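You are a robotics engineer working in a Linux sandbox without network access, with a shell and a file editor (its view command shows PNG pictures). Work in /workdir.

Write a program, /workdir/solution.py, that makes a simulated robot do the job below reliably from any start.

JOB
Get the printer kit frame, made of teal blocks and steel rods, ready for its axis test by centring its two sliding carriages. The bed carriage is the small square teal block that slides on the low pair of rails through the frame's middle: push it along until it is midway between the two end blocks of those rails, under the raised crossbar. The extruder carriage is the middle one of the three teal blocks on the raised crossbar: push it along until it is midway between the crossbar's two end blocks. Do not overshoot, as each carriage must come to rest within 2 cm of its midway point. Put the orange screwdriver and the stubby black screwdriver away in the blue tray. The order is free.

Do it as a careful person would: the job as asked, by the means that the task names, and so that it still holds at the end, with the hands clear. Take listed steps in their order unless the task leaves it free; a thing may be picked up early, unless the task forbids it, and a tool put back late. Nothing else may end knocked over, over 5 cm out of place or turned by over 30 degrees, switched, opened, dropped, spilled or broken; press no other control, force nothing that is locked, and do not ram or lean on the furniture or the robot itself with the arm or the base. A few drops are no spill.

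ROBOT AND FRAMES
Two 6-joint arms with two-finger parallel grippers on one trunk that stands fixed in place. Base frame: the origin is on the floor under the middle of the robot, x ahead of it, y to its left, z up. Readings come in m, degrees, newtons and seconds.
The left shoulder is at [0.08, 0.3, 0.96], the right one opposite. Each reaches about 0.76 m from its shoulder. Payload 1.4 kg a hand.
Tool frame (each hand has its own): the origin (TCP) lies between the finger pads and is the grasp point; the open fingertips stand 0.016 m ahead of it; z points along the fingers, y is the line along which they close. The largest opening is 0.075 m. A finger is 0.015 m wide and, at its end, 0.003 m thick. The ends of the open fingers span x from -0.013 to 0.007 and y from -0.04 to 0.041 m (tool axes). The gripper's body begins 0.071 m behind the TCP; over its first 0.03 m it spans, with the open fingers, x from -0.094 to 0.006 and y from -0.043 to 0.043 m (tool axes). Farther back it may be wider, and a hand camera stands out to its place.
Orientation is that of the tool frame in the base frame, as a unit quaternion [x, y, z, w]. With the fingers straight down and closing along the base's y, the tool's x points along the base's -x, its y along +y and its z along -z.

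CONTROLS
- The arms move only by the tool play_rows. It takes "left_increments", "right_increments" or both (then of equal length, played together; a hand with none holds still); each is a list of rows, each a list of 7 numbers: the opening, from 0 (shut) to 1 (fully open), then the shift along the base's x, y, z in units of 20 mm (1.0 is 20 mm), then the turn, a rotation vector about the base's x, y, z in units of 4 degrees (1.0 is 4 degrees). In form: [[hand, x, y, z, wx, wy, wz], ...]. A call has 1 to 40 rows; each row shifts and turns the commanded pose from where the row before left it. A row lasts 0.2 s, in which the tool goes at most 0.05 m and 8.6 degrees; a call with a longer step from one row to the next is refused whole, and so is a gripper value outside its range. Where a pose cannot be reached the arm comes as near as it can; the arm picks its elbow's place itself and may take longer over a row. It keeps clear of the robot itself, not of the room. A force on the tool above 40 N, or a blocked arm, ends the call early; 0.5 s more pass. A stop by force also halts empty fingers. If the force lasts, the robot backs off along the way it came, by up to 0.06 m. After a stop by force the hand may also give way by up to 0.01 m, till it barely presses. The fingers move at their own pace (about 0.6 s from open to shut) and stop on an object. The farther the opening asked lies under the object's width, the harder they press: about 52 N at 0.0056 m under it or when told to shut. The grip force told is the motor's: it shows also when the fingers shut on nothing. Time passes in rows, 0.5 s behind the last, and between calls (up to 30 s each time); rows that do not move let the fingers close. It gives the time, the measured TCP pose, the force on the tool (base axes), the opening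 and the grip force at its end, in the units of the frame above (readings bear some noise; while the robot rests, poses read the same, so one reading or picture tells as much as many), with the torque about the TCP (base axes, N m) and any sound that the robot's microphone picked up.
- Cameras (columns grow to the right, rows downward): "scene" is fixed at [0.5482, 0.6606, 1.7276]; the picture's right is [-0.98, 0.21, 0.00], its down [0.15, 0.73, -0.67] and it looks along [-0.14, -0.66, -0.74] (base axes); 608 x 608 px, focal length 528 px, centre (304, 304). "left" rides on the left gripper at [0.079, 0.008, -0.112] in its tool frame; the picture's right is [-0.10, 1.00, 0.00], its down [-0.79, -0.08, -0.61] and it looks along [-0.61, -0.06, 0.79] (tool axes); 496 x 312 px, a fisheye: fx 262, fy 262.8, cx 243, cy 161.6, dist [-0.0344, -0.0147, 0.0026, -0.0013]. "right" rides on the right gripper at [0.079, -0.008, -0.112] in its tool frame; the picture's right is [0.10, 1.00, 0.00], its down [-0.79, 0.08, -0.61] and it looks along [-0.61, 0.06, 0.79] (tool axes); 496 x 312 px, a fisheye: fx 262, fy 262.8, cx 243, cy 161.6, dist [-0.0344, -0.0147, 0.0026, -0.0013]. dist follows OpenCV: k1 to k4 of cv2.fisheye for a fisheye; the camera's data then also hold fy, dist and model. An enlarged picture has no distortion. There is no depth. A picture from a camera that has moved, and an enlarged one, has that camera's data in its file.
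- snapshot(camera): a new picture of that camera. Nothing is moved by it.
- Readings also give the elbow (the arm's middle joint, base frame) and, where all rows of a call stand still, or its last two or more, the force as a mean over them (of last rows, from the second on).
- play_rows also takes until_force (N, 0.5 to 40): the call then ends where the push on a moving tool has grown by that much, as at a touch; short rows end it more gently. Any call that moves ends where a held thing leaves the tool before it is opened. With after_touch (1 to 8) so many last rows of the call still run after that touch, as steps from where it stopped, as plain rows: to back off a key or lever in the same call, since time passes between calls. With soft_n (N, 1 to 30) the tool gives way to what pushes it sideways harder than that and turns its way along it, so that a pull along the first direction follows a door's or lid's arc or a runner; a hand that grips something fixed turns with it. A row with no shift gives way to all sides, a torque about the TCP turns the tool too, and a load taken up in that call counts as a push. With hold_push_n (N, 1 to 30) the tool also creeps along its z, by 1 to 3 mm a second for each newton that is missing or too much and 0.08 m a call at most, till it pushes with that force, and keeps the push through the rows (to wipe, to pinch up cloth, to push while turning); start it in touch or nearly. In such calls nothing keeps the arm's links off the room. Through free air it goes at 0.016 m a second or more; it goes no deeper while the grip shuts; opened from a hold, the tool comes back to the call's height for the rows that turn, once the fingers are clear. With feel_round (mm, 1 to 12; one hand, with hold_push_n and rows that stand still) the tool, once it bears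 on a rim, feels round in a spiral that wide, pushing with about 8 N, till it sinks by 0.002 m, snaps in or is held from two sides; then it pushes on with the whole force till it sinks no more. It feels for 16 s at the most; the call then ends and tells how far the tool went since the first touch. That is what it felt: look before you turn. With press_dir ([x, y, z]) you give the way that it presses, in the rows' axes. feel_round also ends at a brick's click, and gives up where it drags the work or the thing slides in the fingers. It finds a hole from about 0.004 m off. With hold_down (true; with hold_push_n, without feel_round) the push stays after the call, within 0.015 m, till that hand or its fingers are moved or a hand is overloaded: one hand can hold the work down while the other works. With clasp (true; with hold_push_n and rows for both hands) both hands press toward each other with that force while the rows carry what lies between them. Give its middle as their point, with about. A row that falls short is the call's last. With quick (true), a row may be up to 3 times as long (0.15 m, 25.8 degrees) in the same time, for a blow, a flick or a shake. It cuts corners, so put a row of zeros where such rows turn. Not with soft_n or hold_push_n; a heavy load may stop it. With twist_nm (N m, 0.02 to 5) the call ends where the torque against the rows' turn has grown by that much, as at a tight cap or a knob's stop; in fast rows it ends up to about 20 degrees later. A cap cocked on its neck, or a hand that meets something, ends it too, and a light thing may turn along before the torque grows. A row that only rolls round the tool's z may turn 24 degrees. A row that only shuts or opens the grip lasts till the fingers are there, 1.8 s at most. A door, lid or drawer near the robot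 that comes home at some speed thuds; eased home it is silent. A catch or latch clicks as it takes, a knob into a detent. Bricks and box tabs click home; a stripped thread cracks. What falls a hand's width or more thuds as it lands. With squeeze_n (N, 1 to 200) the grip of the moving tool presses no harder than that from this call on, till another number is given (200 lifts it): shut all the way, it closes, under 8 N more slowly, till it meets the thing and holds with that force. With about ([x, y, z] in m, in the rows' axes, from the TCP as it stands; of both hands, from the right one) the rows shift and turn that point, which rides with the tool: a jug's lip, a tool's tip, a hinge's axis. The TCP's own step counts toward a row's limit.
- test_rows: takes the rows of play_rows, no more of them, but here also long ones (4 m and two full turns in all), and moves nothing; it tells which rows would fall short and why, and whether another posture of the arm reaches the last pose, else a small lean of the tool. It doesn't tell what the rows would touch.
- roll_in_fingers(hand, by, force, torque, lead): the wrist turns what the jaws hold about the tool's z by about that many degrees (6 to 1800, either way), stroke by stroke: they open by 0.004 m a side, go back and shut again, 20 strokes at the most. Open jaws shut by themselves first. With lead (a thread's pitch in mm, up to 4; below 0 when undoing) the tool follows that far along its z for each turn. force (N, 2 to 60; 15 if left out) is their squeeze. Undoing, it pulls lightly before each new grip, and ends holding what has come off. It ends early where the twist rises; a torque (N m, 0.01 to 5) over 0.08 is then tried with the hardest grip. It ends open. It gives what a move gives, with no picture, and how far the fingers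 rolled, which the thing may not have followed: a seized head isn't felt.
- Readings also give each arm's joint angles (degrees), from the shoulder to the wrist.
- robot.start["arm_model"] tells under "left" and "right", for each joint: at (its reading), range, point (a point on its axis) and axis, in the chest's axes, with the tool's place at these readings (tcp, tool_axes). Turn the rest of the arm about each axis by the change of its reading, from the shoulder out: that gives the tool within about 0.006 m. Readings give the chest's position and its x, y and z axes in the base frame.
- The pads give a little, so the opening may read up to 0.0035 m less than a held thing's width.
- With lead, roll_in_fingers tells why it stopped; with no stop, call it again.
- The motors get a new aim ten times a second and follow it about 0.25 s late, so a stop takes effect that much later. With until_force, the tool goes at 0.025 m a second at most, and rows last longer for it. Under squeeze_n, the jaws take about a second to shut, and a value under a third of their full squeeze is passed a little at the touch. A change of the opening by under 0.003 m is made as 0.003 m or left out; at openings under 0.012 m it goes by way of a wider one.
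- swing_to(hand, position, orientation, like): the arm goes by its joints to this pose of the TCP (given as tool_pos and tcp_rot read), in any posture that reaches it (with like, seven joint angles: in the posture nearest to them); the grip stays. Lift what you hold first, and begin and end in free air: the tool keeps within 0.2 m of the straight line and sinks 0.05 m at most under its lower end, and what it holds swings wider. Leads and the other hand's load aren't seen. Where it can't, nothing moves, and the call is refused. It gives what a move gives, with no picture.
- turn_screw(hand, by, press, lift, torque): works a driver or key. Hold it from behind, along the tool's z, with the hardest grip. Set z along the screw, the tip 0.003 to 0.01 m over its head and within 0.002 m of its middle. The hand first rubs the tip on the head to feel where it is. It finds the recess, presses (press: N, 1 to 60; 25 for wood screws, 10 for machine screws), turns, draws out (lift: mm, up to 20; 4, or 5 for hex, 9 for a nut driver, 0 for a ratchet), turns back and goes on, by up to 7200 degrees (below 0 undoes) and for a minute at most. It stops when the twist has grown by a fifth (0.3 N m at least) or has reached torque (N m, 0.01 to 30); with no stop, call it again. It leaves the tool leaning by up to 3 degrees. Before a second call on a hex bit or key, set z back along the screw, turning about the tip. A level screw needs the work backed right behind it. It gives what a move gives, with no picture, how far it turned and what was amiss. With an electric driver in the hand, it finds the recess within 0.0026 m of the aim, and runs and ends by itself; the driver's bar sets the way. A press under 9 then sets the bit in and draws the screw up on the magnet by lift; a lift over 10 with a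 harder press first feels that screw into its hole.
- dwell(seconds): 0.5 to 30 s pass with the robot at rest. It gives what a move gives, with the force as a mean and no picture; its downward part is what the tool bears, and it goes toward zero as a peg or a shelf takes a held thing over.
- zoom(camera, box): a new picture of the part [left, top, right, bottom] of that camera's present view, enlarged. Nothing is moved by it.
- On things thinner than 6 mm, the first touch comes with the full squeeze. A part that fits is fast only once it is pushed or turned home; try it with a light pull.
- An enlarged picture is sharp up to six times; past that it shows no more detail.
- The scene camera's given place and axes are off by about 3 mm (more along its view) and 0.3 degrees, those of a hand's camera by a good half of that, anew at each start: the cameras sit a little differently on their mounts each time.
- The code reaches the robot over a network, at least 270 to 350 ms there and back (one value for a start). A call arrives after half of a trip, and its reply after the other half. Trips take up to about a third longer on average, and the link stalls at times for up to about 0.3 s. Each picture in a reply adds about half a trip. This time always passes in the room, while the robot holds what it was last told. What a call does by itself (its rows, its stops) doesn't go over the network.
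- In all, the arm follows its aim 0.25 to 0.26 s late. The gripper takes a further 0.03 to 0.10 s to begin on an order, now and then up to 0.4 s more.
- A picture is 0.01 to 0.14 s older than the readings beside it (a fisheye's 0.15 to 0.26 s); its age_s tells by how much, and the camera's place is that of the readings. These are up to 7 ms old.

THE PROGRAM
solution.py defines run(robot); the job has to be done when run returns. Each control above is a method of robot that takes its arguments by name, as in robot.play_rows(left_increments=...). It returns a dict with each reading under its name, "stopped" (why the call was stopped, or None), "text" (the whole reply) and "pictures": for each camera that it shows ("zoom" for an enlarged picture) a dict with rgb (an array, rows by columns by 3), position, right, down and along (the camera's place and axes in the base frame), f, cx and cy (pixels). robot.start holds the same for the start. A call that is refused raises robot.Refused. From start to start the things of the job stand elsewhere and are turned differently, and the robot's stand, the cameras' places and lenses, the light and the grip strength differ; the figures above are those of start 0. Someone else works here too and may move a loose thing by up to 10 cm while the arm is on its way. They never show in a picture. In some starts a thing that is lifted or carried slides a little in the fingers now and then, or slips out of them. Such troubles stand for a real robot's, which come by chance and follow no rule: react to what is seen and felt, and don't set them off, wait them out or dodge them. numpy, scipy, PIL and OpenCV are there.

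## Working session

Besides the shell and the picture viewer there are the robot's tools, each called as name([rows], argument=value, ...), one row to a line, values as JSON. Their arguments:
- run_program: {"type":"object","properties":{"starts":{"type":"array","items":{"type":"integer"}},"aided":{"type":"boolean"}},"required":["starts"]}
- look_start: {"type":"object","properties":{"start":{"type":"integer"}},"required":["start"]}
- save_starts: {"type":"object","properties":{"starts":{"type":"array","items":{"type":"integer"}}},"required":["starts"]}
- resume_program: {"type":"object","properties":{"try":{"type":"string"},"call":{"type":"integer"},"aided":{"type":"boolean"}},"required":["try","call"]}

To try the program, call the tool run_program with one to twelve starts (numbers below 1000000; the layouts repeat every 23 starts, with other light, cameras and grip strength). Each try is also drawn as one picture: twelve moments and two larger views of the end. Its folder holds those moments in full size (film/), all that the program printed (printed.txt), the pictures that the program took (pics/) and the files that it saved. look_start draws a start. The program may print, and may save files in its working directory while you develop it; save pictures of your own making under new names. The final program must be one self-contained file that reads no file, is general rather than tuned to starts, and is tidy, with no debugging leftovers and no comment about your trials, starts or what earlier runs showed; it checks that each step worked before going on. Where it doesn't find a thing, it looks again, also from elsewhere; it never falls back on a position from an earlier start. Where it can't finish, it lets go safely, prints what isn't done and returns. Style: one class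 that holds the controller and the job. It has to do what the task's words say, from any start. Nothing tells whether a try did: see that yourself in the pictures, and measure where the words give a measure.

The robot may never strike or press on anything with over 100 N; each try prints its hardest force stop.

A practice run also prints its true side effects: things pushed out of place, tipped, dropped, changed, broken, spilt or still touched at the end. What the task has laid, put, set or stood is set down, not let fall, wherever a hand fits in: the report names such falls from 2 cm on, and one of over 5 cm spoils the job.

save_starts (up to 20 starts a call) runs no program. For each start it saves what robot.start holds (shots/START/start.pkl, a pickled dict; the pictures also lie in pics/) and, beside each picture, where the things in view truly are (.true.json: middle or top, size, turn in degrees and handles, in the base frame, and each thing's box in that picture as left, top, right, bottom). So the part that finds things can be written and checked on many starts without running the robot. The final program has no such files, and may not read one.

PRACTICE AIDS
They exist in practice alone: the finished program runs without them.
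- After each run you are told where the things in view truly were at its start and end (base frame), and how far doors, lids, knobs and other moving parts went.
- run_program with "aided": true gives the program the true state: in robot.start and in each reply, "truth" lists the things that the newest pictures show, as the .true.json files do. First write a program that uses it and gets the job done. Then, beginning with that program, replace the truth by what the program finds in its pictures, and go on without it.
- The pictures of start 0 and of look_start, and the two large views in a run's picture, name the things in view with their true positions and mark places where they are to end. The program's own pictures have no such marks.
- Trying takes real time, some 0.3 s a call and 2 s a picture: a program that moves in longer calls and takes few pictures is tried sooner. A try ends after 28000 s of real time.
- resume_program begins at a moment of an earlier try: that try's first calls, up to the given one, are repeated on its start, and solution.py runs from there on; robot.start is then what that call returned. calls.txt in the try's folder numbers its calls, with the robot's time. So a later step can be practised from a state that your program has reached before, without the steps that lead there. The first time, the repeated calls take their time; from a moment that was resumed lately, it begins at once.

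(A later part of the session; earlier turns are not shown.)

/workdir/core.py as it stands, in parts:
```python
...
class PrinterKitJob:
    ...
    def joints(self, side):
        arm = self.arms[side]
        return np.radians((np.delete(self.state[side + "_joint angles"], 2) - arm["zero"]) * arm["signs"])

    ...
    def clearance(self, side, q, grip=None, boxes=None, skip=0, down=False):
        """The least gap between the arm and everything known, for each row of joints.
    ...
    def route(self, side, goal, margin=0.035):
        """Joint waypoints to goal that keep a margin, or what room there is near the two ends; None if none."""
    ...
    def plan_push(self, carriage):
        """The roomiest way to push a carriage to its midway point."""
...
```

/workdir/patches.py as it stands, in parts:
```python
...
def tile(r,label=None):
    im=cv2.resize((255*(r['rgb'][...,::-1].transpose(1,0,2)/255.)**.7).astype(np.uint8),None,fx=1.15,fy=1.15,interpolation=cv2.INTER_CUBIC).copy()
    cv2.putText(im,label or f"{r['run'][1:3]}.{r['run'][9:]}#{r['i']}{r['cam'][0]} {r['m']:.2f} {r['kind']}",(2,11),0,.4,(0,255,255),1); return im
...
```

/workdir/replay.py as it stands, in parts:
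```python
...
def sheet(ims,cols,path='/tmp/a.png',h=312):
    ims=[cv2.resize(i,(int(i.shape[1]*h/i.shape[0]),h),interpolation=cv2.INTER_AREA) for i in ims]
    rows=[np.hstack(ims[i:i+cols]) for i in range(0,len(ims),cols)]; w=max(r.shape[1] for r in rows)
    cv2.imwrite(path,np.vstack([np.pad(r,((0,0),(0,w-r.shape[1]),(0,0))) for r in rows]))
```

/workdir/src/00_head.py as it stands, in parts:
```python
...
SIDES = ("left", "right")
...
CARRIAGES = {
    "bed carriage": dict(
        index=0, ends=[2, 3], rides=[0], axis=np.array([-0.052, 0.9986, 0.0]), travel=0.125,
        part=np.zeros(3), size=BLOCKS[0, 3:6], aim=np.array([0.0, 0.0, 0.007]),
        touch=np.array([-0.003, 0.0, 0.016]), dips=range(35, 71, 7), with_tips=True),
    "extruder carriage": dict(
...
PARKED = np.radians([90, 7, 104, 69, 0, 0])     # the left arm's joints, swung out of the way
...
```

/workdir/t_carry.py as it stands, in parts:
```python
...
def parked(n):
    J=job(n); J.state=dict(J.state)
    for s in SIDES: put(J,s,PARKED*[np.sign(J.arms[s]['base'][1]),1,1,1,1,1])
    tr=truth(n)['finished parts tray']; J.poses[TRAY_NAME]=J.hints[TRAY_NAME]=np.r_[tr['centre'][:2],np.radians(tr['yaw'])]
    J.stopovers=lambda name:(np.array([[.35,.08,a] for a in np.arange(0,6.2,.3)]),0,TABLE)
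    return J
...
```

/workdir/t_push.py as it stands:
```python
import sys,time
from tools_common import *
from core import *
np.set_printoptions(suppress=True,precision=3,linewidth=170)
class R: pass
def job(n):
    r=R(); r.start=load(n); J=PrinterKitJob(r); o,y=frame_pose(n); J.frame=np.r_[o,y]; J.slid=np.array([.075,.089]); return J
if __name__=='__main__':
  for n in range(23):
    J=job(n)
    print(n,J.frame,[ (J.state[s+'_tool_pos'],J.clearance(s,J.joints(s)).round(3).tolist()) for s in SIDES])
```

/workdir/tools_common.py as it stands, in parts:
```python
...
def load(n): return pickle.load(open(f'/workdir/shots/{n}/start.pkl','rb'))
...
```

```bash
cd /workdir && ps aux | grep cand.py | head -4; ls -la cand2.pkl; cat > /tmp/t3.py <<'E'
import sys; sys.path.insert(0,'/workdir')
from t_carry import *
for n in (0,1,6,2,7,9,21):
    J=parked(n); out=[]
    for name,c in CARRIAGES.items():
        t=time.time()
        try: p=J.plan_push(c)
        except Unfinished as e: print(n,name,e); continue
        J.grip[p['side']]=0; t1=time.time(); r=J.route(p['side'],p['joints'])
        out+=[name[:3],p['side'][0],round(p['merit'],3),J.clearance(p['side'],p['joints']).round(3),r and len(r),'%.1f %.1f'%(t1-t,time.time()-t1)]
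        J.slid[c['index']]=0
    K=job(n)
    print(n,*out,[(K.clearance(s,K.joints(s)).round(3).tolist(),J.clearance(s,J.joints(s)).round(3).tolist(), (lambda r:r and len(r))(K.route(s,PARKED*[np.sign(J.arms[s]['base'][1]),1,1,1,1,1]))) for s in SIDES])
E
export OMP_NUM_THREADS=1; python /tmp/t3.py
```

```text
agent     5268  0.0  0.0   4320  2660 ?        S    20:45   0:00 grep cand.py
0 bed l 0.114 [0.051] 16 1.9 0.5 ext l 0.124 [0.04] 14 0.3 0.6 [([0.089], [0.026], 10), ([0.088], [0.023], 12)]
1 bed l 0.104 [0.052] 12 1.6 0.8 ext l 0.124 [0.04] 14 0.2 0.6 [([0.089], [0.026], 8), ([0.088], [0.023], 12)]
6 bed l 0.117 [0.05] 12 2.2 0.6 ext l 0.12 [0.038] 14 0.2 0.5 [([0.059], [0.026], 15), ([0.06], [0.023], 14)]
2 bed r 0.113 [0.05] 9 3.2 1.1 ext r 0.115 [0.035] 14 0.2 3.1 [([-0.023], [0.023], 9), ([0.023], [0.043], 6)]
7 bed r 0.115 [0.05] 15 3.3 1.6 ext r 0.115 [0.036] 9 0.2 1.5 [([-0.02], [0.022], 9), ([0.046], [0.048], 2)]
9 bed r 0.113 [0.05] 15 3.6 1.4 ext r 0.113 [0.034] 16 0.2 2.5 [([-0.014], [0.023], 10), ([0.057], [0.039], 9)]
21 bed r 0.113 [0.05] 15 2.7 1.4 ext r 0.101 [0.026] 14 0.1 2.4 [([-0.005], [0.023], 9), ([0.047], [0.036], 9)]ls: cannot access 'cand2.pkl': No such file or directory
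```

```bash
cd /workdir && while pgrep -f cand.py >/dev/null; do sleep 5; done; cat /tmp/cand2.log; export OMP_NUM_THREADS=1; python patches.py cand2.pkl; cat > ev2.py <<'E'
from patches import *
rows=pickle.load(open(sys.argv[1],'rb')); old=[r for r in pickle.load(open('cand1.pkl','rb')) if r['kind']=='moved']
for r in rows:
    if r['kind']=='far' and any(o['run']==r['run'] and o['name']==r['name'] and abs(o['i']-r['i'])<8 and np.hypot(*(o['p']-r['p'])[:2])<.03 for o in old): r['kind']='moved'; r['da']=0
def uniq(rs):
    seen=set(); out=[]
    for r in rs:
        k=(r['run'],r['cam'],*np.round(r['p'][:2]/.02),round(r['m']/.04))
        if k not in seen: seen.add(k); out.append(r)
    return out
ims=[]
for nm in ('black','orange'):
    R=[r for r in rows if nm in r['name']]
    for kind in ('true','tray','far'):
        for lab,f in (('scene',lambda r:r['cam']=='scene'),('far hand',lambda r:r['cam']!='scene' and r['dist']>=.24),('close',lambda r:r['cam']!='scene' and r['dist']<.24)):
            m=np.array([r['m'] for r in uniq(R) if (r['kind']==kind or kind=='true' and r['kind']=='moved') and f(r) and (kind!='true' or abs(r['da'])<15)])
            if len(m): print(nm,kind,lab,len(m),np.percentile(m,[0,5,25,50,75,95,100]).round(2))
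    print('flips',[(r['run'],r['i'],round(r['m'],2),round(r['da'])) for r in uniq(R) if r['kind']=='true' and abs(r['da'])>15 and r['m']>.45])
    N=uniq(sorted([r for r in R if r['kind']=='far'],key=lambda r:-r['m'])); ims+=[tile(r) for r in N[:18 if nm=='black' else 0]]
    P=uniq(sorted([r for r in R if r['kind'] in('true','moved') and r['m']>.35 and r['cam']!='scene'],key=lambda r:r['m'])); ims+=[tile(r) for r in P[:12]]
sheet(ims,6,h=105)
E
python ev2.py cand2.pkl
```

```text
1390

real	9m31.027s
user	15m15.729s
sys	0m20.541s
Counter({('stubby', 'far', True): 346, ('stubby', 'far', False): 222, ('stubby', 'near', False): 137, ('orange', 'true', False): 113, ('orange', 'near', False): 107, ('stubby', 'true', False): 99, ('stubby', 'near', True): 59, ('stubby', 'true', True): 56, ('orange', 'far', True): 46, ('orange', 'true', True): 40, ('stubby', 'tray', True): 37, ('orange', 'near', True): 33, ('stubby', 'tray', False): 27, ('orange', 'far', False): 26, ('orange', 'tray', True): 22, ('orange', 'tray', False): 20})
black true scene 12 [0.17 0.17 0.19 0.52 0.69 0.85 0.92]
black true far hand 7 [0.38 0.46 0.65 0.68 0.78 0.84 0.86]
black true close 33 [0.47 0.52 0.67 0.81 0.89 0.95 0.98]
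black tray scene 33 [0.4  0.46 0.56 0.6  0.82 0.88 0.89]
black tray close 27 [0.31 0.38 0.42 0.57 0.73 0.82 0.88]
black far scene 235 [0.3  0.31 0.35 0.41 0.45 0.54 0.66]
black far far hand 74 [0.3  0.31 0.35 0.43 0.5  0.55 0.63]
black far close 67 [0.3  0.31 0.34 0.37 0.43 0.51 0.6 ]
flips [('011_start43', 96, np.float64(0.58), -179), ('011_start43', 98, np.float64(0.52), -175), ('012_start45', 105, np.float64(0.53), -176)]
orange true scene 10 [0.23 0.32 0.47 0.51 0.65 0.7  0.73]
orange true far hand 16 [0.4  0.5  0.78 0.82 0.84 0.88 0.88]
orange true close 22 [0.44 0.47 0.67 0.71 0.8  0.93 0.94]
orange tray scene 20 [0.61 0.65 0.77 0.84 0.87 0.9  0.91]
orange tray close 20 [0.43 0.43 0.54 0.66 0.69 0.82 0.82]
orange far scene 36 [0.3  0.31 0.37 0.4  0.5  0.55 0.76]
orange far far hand 14 [0.3  0.31 0.36 0.41 0.57 0.71 0.75]
orange far close 8 [0.56 0.57 0.72 0.85 0.94 0.95 0.95]
flips [('010_start34', 142, np.float64(0.51), 17), ('011_start43', 56, np.float64(0.48), -175), ('012_start25', 54, np.float64(0.59), -179)]
```

View /tmp/a.png

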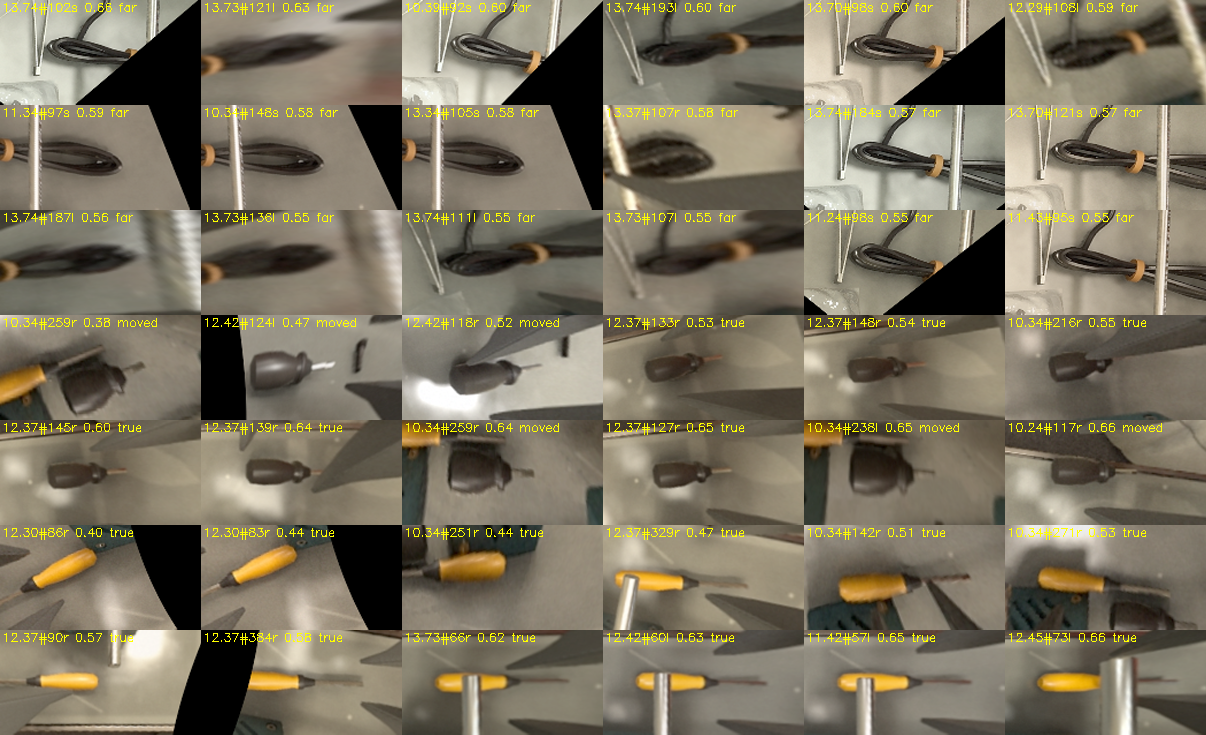

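```bash
cd /workdir && wc -l src/*.py && cat src/00_head.py src/10_geometry.py src/20_arm.py
```

```text
  123 src/00_head.py
   80 src/10_geometry.py
  102 src/20_arm.py
  183 src/30_motion.py
  299 src/40_vision.py
  137 src/50_things.py
  131 src/55_search.py
  127 src/60_push.py
  345 src/70_tools.py
   39 src/80_job.py
    4 src/99_tail.py
 1570 total
"""Centre the two carriages of the printer kit frame and put two screwdrivers in the blue tray.

The kit's parts are known by shape only; where they stand is fitted to the camera pictures.
Lengths are in metres and angles in radians unless a name says otherwise.
"""
import itertools

import cv2
import numpy as np
from scipy import linalg, ndimage
from scipy.spatial.transform import Rotation, Slerp

TABLE = 0.74
CLUTTER = TABLE + 0.04      # small things lie about up to this height
WORK, TALL = 0.38, TABLE + 0.25     # farther than this from the work, unknown things may stand up to that height
UP = np.array([0.0, 0.0, 1.0])
SIDES = ("left", "right")
CORNERS = np.array(list(itertools.product((-1, 1), repeat=3)))

# A box is (middle x, y, z, half size x, y, z, turn about z).  The frame's own x runs along the
# crossbar and its y points to the side with the motors.  Carriages are listed at their midway points.
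BLOCKS = np.array([
    [0.0066, -0.0188, 0.8238, 0.0375, 0.0367, 0.0192, 0.053],   # bed carriage
    [0.0103, -0.0119, 1.0313, 0.0376, 0.0230, 0.0369, 0.0],     # extruder carriage
    [-0.0040, 0.1873, 0.8222, 0.0386, 0.0399, 0.0204, 0.052],   # ends of the bed rails
    [0.0174, -0.2249, 0.8239, 0.0361, 0.0430, 0.0176, 0.051],
    [-0.1851, -0.0116, 1.0283, 0.0429, 0.0224, 0.0351, 0.0],    # ends of the crossbar
    [0.2063, -0.0122, 1.0282, 0.0435, 0.0218, 0.0357, 0.0],
    [-0.2026, -0.0349, 1.2133, 0.0187, 0.0382, 0.0390, -0.01],  # tops of the uprights
    [0.2364, -0.0342, 1.2106, 0.0181, 0.0375, 0.0380, 0.0],
    [-0.2013, -0.0323, 0.8165, 0.0182, 0.0381, 0.0398, 0.0],    # bottoms of the uprights
    [0.2380, -0.0356, 0.8186, 0.0183, 0.0380, 0.0390, 0.01],
    [-0.2073, 0.1659, 0.7806, 0.0192, 0.0385, 0.0422, 0.015],   # feet
    [0.2371, 0.1527, 0.7791, 0.0184, 0.0381, 0.0408, 0.037],
    [-0.1784, -0.2510, 0.7784, 0.0187, 0.0381, 0.0400, 0.023],
    [0.2563, -0.2515, 0.7803, 0.0180, 0.0373, 0.0400, 0.035],
])
FITTINGS = np.array([
    [0.0135, 0.0355, 1.0244, 0.0285, 0.0275, 0.0290, 0.0],      # extruder motor
    [0.0103, -0.0120, 1.0764, 0.0050, 0.0050, 0.0100, 0.0],     # extruder screw
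    [-0.1900, 0.0320, 1.0295, 0.0280, 0.0245, 0.0280, 0.0],     # crossbar motor
    [-0.0040, 0.1950, 0.7830, 0.0280, 0.0280, 0.0200, 0.052],   # bed motor
    [-0.1730, -0.0330, 0.8150, 0.0120, 0.0220, 0.0220, 0.0],    # motors of the uprights
    [0.1980, -0.0330, 0.8150, 0.0230, 0.0220, 0.0220, 0.0],
    [-0.2010, -0.0335, 1.0350, 0.0070, 0.0270, 0.2300, 0.0],    # uprights
    [0.2370, -0.0335, 1.0350, 0.0070, 0.0270, 0.2300, 0.0],
    [-0.2010, -0.0540, 1.0285, 0.0120, 0.0150, 0.0300, 0.0],    # their sleeves
    [0.2370, -0.0540, 1.0285, 0.0120, 0.0150, 0.0300, 0.0],
    [0.0170, -0.0110, 1.2430, 0.2200, 0.0060, 0.0060, 0.0],     # top rod
    [0.0110, -0.0135, 1.0285, 0.1600, 0.0060, 0.0260, 0.0],     # crossbar
    [0.0069, -0.0202, 0.8240, 0.0260, 0.1700, 0.0060, 0.052],   # bed rails
    [-0.0060, 0.2330, 0.8210, 0.0150, 0.0100, 0.0050, 0.052],   # belt screws
    [0.0100, 0.1725, 0.8110, 0.2860, 0.0045, 0.0045, -0.011],   # cross rods
    [0.0380, -0.2400, 0.8110, 0.2400, 0.0060, 0.0045, 0.0],
    [-0.1950, -0.0450, 0.7970, 0.0060, 0.1800, 0.0060, 0.056],  # side rods
    [0.2460, -0.0450, 0.7970, 0.0060, 0.1800, 0.0060, 0.056],
    [-0.1900, 0.0350, 0.9150, 0.0100, 0.0150, 0.0900, 0.0],     # hanging motor lead
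])
# rides: the boxes that slide with it.  part and size: the middle (from the block's) and half size of what is
# pushed.  touch: the point of the shut fingers that is aimed at the height and depth of aim on that part.
CARRIAGES = {
    "bed carriage": dict(
        index=0, ends=[2, 3], rides=[0], axis=np.array([-0.052, 0.9986, 0.0]), travel=0.125,
        part=np.zeros(3), size=BLOCKS[0, 3:6], aim=np.array([0.0, 0.0, 0.007]),
        touch=np.array([-0.003, 0.0, 0.016]), dips=range(35, 71, 7), with_tips=True),
    "extruder carriage": dict(
        index=1, ends=[4, 5], rides=[len(BLOCKS), 1, len(BLOCKS) + 1], axis=np.array([1.0, 0.0, 0.0]), travel=0.11,
        part=np.array([0.003, 0.047, -0.006]), size=np.array([0.030, 0.0275, 0.008]), aim=np.array([0.0, 0.0275, 0.0]),
        touch=np.array([0.007, 0.0, -0.012]), dips=range(-8, 25, 8), with_tips=False),
}
ROUNDING = 0.004

# profile: (distance from the butt, radius).  hold: the best grip point, which a screwdriver's pose refers to.
# grips: how far from there it may be gripped.  handle: the length that has the colour.  certain: how well it
# must have fitted some view before it is gripped, since other things have that colour too.
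SCREWDRIVERS = {
    "orange screwdriver": dict(
        profile=np.array([(0.0, 0.0055), (0.0035, 0.0075), (0.018, 0.0082), (0.035, 0.0076), (0.050, 0.005),
                          (0.057, 0.0058), (0.065, 0.003), (0.066, 0.002), (0.112, 0.002)]),
        hold=0.028, grips=np.array([-0.01, 0.0, 0.01, 0.05, 0.07]), colour="orange", handle=0.0535, certain=0.6),
    "stubby black screwdriver": dict(
        profile=np.array([(0.0, 0.010), (0.003, 0.0118), (0.016, 0.0128), (0.028, 0.0114), (0.039, 0.009),
                          (0.046, 0.0095), (0.054, 0.0035), (0.056, 0.0022), (0.072, 0.0022)]),
        hold=0.019, grips=np.array([-0.008, 0.0, 0.008, 0.026, 0.046]), colour="dark", handle=0.054, certain=0.72),
}
CELL = 0.001                # of the maps in which screwdrivers are sought
FAINT = 32                  # a faint edge's change of log brightness for each metre
RIM_PROBES = 60
TRAY = np.array([0.065, 0.060, 0.014])    # half size
TRAY_WALL, TRAY_FLOOR = 0.003, 0.004
TRAY_NAME = "blue tray"

# The robot's own stand: the plate that bears the arms, its column and the mast.
STAND = np.array([
    [0.04, 0.0, 0.82, 0.122, 0.433, 0.032, 0.0],
    [0.0, 0.0, 0.40, 0.08, 0.08, 0.41, 0.0],
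    [0.0, 0.0, 1.25, 0.04, 0.04, 0.38, 0.0],
])
LITTER = np.array([[0.0, 0.0, TABLE, 2.0, 2.0, 0.02, 0.0]])    # the flat things that may lie anywhere
FINGERTIP_BALLS = 12
FINGER_BALLS = 24
UPPER_ARM_BALLS = 7
JOINT_WEIGHTS = np.array([1.3, 1.3, 1.1, 0.7, 0.5, 0.35])    # roughly how far each joint sweeps the hand
# An arm's bias is what its six joints' readings and its base's place are off by: how much that may be at
# first, and how much it may change from one look or posture to the next.
BIAS_DOUBT = np.diag([0.008, 0.008, 0.010, 0.045, 0.020, 0.035, 0.008, 0.005, 0.005]) ** 2
BIAS_DRIFT = np.diag([0.002, 0.002, 0.002, 0.005, 0.005, 0.005, 0.0015, 0.0015, 0.0015]) ** 2
SCENE_DOUBT = np.diag([0.004, 0.004, 0.004, 0.003, 0.003, 0.003]) ** 2    # of the scene camera's turn and place
HOVER = 0.06                # how far above a grasp the hand stops to look
CARRY = 0.042               # how high a screwdriver is carried where nothing is in the way
LANE = 0.012                # the spacing of the ways by which it may be carried
STROKE = 0.0375             # of each finger
SNUG, RELEASE = 0.002, 0.004    # how far each finger stands off a screwdriver just before gripping, and to let go
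TOUCH = 3                   # newtons with which a hand feels for the table or the tray's floor
LEANS = np.radians(list(itertools.product((0, -20, 20), (0, -14, 14), [0])))    # of a hand that lays one down
PARKED = np.radians([90, 7, 104, 69, 0, 0])     # the left arm's joints, swung out of the way
HAND_EYE = np.array([0.079, 0.0, -0.112])       # a hand camera's place in the tool's axes
HAND_GAZE = np.array([-0.35, 0.0, 0.937])       # the middle of what it sees past the fingers
RUN_UP = 0.014              # the gap between fingers and carriage before a push
CENTRED = 0.008             # a carriage this near its midway point is left alone
TOLERATED = 0.016           # and this near it is in place, even allowing for the cameras' error
SURE, LIKELY = 0.67, 0.47   # how well a shape must fit: to be believed anywhere, or where it is expected
LOOKS, ATTEMPTS = 14, 8      # at most, for one search and for one screwdriver


class Unfinished(Exception):
    """A step of the job could not be done."""


class PrinterKitJob:
    """The controller for both arms, the picture fitting and the job itself."""

    def __init__(self, robot):
        self.robot = robot
        self.state = dict(robot.start)
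        self.random = np.random.default_rng(0)
        self.arms = {side: self.arm_geometry(side) for side in SIDES}
        self.grip = {side: 1.0 for side in SIDES}
        self.hold = None                                      # how a hand holds a screwdriver, while it does
        self.bias = {side: np.zeros(9) for side in SIDES}
        self.bias_doubt = {side: BIAS_DOUBT for side in SIDES}
        self.frame = None                                     # x, y and turn of the printer frame
        self.slid = np.zeros(2)                               # each carriage's way from its midway point
        self.scene_error = np.zeros(6)                        # the scene camera's turn and shift
        self.poses = {}                                       # where the screwdrivers and the tray are known to be
        self.hints = {}                                       # roughly where a thing is to be sought
        self.certain = set()                                  # the screwdrivers that have been seen beyond doubt
        self.decoys = []                                      # where something else was taken for one

    # ---------------------------------------------------------------- geometry

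    @staticmethod
    def turn(axis, angle):
        """Rotation matrices about one axis, for one angle or many."""
        return Rotation.from_rotvec(np.multiply.outer(angle, axis)).as_matrix()

    @staticmethod
    def unit(vectors):
        return vectors / np.maximum(np.linalg.norm(vectors, axis=-1, keepdims=True), 1e-9)

    @staticmethod
    def spin(points, angle):
        """Points turned about the z axis."""
        x, y, z = np.moveaxis(np.asarray(points, float), -1, 0)
        c, s = np.cos(angle), np.sin(angle)
        return np.stack(np.broadcast_arrays(c * x - s * y, s * x + c * y, z), -1)

    def placed(self, points, pose):
        """Points of a thing that stands at pose (x, y, turn)."""
        return self.spin(points, pose[2]) + [pose[0], pose[1], 0.0]

    def frame_boxes(self, frame=None, slid=None):
        """The frame's blocks, then its fittings, in the base's axes."""
        frame = self.frame if frame is None else frame
        slid = self.slid if slid is None else slid
        boxes = np.vstack([BLOCKS, FITTINGS])
        for carriage in CARRIAGES.values():
            boxes[carriage["rides"], :3] += slid[carriage["index"]] * carriage["axis"]
        boxes[:, :3] = self.placed(boxes[:, :3], frame)
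        boxes[:, 6] += frame[2]
        return boxes

    @staticmethod
    def box_distance(points, boxes):
        """Signed distance from each point to the nearest box."""
        x, y, z = np.moveaxis(points, -1, 0)
        nearest = np.full(x.shape, np.inf)
        for cx, cy, cz, hx, hy, hz, angle in boxes:
            c, s = np.cos(angle), np.sin(angle)
            dx, dy = x - cx, y - cy
            a, b, h = np.abs(c * dx + s * dy) - hx, np.abs(c * dy - s * dx) - hy, np.abs(z - cz) - hz
            outside = np.sqrt(np.maximum(a, 0) ** 2 + np.maximum(b, 0) ** 2 + np.maximum(h, 0) ** 2)
            nearest = np.minimum(nearest, outside + np.minimum(np.maximum(np.maximum(a, b), h), 0))
        return nearest

    def ray_entry(self, eye, points, boxes):
        """Where the ray to each point enters each box, as a part of its length (inf for a miss)."""
        start = self.spin(eye - boxes[:, :3], -boxes[:, 6])
        way = self.spin((points - eye)[:, None], -boxes[:, 6])
        way[np.abs(way) < 1e-9] = 1e-9
        low, high = (-boxes[:, 3:6] - start) / way, (boxes[:, 3:6] - start) / way
        enter, leave = np.minimum(low, high).max(-1), np.maximum(low, high).min(-1)
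        return np.where((enter < leave) & (leave > 0), enter, np.inf)

    # ---------------------------------------------------------------- the arms' shape and reach

    def arm_geometry(self, side):
        """Link lengths and joint limits of one arm, with both arms' angles counted the same way."""
        model = self.robot.start["arm_model"][side]
        base, shoulder, _, elbow, wrist, tilt, roll = np.array(model["point"])
        axes = np.array(model["tool_axes"]).T
        centre = roll + axes[:, 2] * ((tilt - roll) @ axes[:, 2])
        sense = np.sign(model["axis"][0][2])
        signs, zero = np.array([sense, 1, 1, 1, sense, sense]), np.array([0, 0, 0, 0, 90.0, 0])
        limits = np.delete(model["range"], 2, axis=0) - zero[:, None]
        forearm = wrist - elbow
        return dict(
            base=np.array([base[0], base[1], shoulder[2]]) + self.robot.start["chest position"],
            lead=np.linalg.norm((shoulder - base)[:2]), upper=np.linalg.norm(elbow - shoulder),
            fore=np.linalg.norm(forearm), link=np.linalg.norm(centre - wrist),
            crank=np.radians(model["at"][1] + model["at"][3]) - np.arctan2(np.hypot(*forearm[:2]), forearm[2]),
            tcp=axes.T @ (model["tcp"] - centre), signs=signs, zero=zero,
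            limits=np.sort(np.radians(limits * signs[:, None]), axis=1))

    def joints(self, side):
        arm = self.arms[side]
        return np.radians((np.delete(self.state[side + "_joint angles"], 2) - arm["zero"]) * arm["signs"])

    def skeleton(self, side, q, bias):
        """Shoulder, elbow, wrist and wrist centre, the wrist's axes and the tool's pose for rows of joints."""
        arm, q = self.arms[side], q + bias[..., :6]
        x_axis, y_axis = np.eye(3)[:2]
        heading = self.turn(UP, q[:, 0])
        out = heading[:, :, 0]

        def link(length, pitch):
            return length * (np.sin(pitch)[:, None] * out + np.cos(pitch)[:, None] * UP)

        pitch = q[:, 1:4].sum(1)
        shoulder = arm["base"] + bias[..., 6:] + arm["lead"] * out
        elbow = shoulder + link(arm["upper"], q[:, 1])
        wrist = elbow + link(arm["fore"], q[:, 1] + q[:, 2] - arm["crank"])
        centre = wrist + link(arm["link"], pitch)
        wrist_axes = heading @ self.turn(y_axis, pitch)
        axes = wrist_axes @ self.turn(x_axis, q[:, 4]) @ self.turn(UP, q[:, 5])
        return dict(shoulder=shoulder, elbow=elbow, wrist=wrist, centre=centre, wrist_axes=wrist_axes,
                    fore_axes=heading @ self.turn(y_axis, q[:, 1] + q[:, 2]),
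                    tcp=centre + axes @ arm["tcp"], axes=axes)

    def bias_effect(self, side):
        """How the tool's turn and place change with each part of an arm's bias."""
        part = self.skeleton(side, self.joints(side), self.bias[side] + 1e-4 * np.eye(10, 9, -1))
        turns = Rotation.from_matrix(part["axes"][1:] @ part["axes"][0].T).as_rotvec()
        return np.c_[turns, part["tcp"][1:] - part["tcp"][0]].T / 1e-4

    def reach(self, side, tcp, axes):
        """Joints for true tool poses, and how far each set keeps from limits and full stretch (below 0: too far)."""
        arm, bias = self.arms[side], self.bias[side]
        tcp, axes = np.reshape(tcp, (-1, 3)), np.reshape(axes, (-1, 3, 3))
        centre = tcp - axes @ arm["tcp"] - arm["base"] - bias[6:]
        heading = np.arctan2(centre[:, 1], centre[:, 0])
        local = self.turn(UP, -heading) @ axes
        pitch = np.arctan2(local[:, 0, 2], local[:, 2, 2]) % (2 * np.pi)
        tilt = -np.arcsin(np.clip(local[:, 1, 2], -1, 1))
        roll = np.arctan2(local[:, 1, 0], local[:, 1, 1])
        radius = np.hypot(centre[:, 0], centre[:, 1])
        out = radius - arm["lead"] - arm["link"] * np.sin(pitch)
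        up = centre[:, 2] - arm["link"] * np.cos(pitch)
        cosine = (out ** 2 + up ** 2 - arm["upper"] ** 2 - arm["fore"] ** 2) / (2 * arm["upper"] * arm["fore"])
        bend = np.arccos(np.clip(cosine, -1, 1))
        lift = np.arctan2(out, up) - np.arctan2(arm["fore"] * np.sin(bend), arm["upper"] + arm["fore"] * np.cos(bend))
        q = np.stack([heading, lift, bend + arm["crank"], pitch - lift - bend - arm["crank"], tilt, roll], 1) - bias[:6]
        slack = np.minimum(q - arm["limits"][:, 0], arm["limits"][:, 1] - q).min(1)
        return q, np.minimum.reduce([slack, bend - 0.25, 4 * (radius - 0.08), 1.3 - np.abs(q[:, 4])])

    @staticmethod
    def hand_balls(grip):
        """Balls (x, y, z, radius) that cover the hand in the tool's axes, the fingers' lower halves first."""
        half = STROKE * grip
        low = [(-0.007, 0.0015, 0.011, 0.005), (0.002, 0.0015, 0.011, 0.005), (-0.013, 0.003, -0.002, 0.007),
               (0.0, 0.003, -0.002, 0.007), (-0.020, 0.005, -0.018, 0.009), (-0.002, 0.005, -0.018, 0.009)]
        high = [(-0.030, 0.007, -0.036, 0.011), (-0.004, 0.008, -0.036, 0.011), (-0.055, 0.009, -0.055, 0.013),
                (-0.030, 0.011, -0.058, 0.014), (-0.006, 0.011, -0.058, 0.014), (-0.084, 0.008, -0.068, 0.012)]
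        balls = [(x, sign * (half + y), z, r) for x, y, z, r in low + high for sign in (-1, 1)]
        balls += [(x, y, -0.086, 0.018) for x in (-0.078, -0.055, -0.032, -0.010) for y in (-0.028, 0.0, 0.028)]
        balls += [(-0.044, 0.0, z, 0.031) for z in (-0.115, -0.14, -0.165, -0.19)]
        balls += [(x, 0.0, -0.135 + 0.1 * x, 0.012) for x in (0.0, 0.02, 0.04, 0.06)]
        return np.array(balls + [(-0.085, 0.0, -0.108, 0.016), (0.089, 0.0, -0.123, 0.022)])

    def arm_balls(self, side, q, grip):
        """Middles and radii of balls that cover what a hand holds, the hand and the arm, and where the arm's begin."""
        part = self.skeleton(side, q, self.bias[side])
        hand = self.hand_balls(grip)
        if self.hold and self.hold["side"] == side:
            hand = np.vstack([self.hold["balls"], hand])
        middles = [part["tcp"][:, None] + hand[:, :3] @ part["axes"].transpose(0, 2, 1)]
        back = part["fore_axes"][:, :, 0]
        links = [(part["centre"] - 0.072 * part["wrist_axes"][:, :, 0], 0.038),
                 ((part["centre"] + part["wrist"]) / 2 - 0.04 * part["wrist_axes"][:, :, 0], 0.03),
                 (part["wrist"], 0.042)]
        knee = part["elbow"] - 0.06 * back + 0.04 * part["fore_axes"][:, :, 2]
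        links += [(part["wrist"] + t * (knee - part["wrist"]), 0.036) for t in np.linspace(0.17, 1, 6)]
        links += [(part["elbow"] + t * (part["shoulder"] - part["elbow"]), 0.042) for t in np.linspace(0, 1.2, 7)]
        middles.append(np.stack([middle for middle, _ in links], 1))
        return np.concatenate(middles, 1), np.r_[hand[:, 3], [radius for _, radius in links]], len(hand)
```

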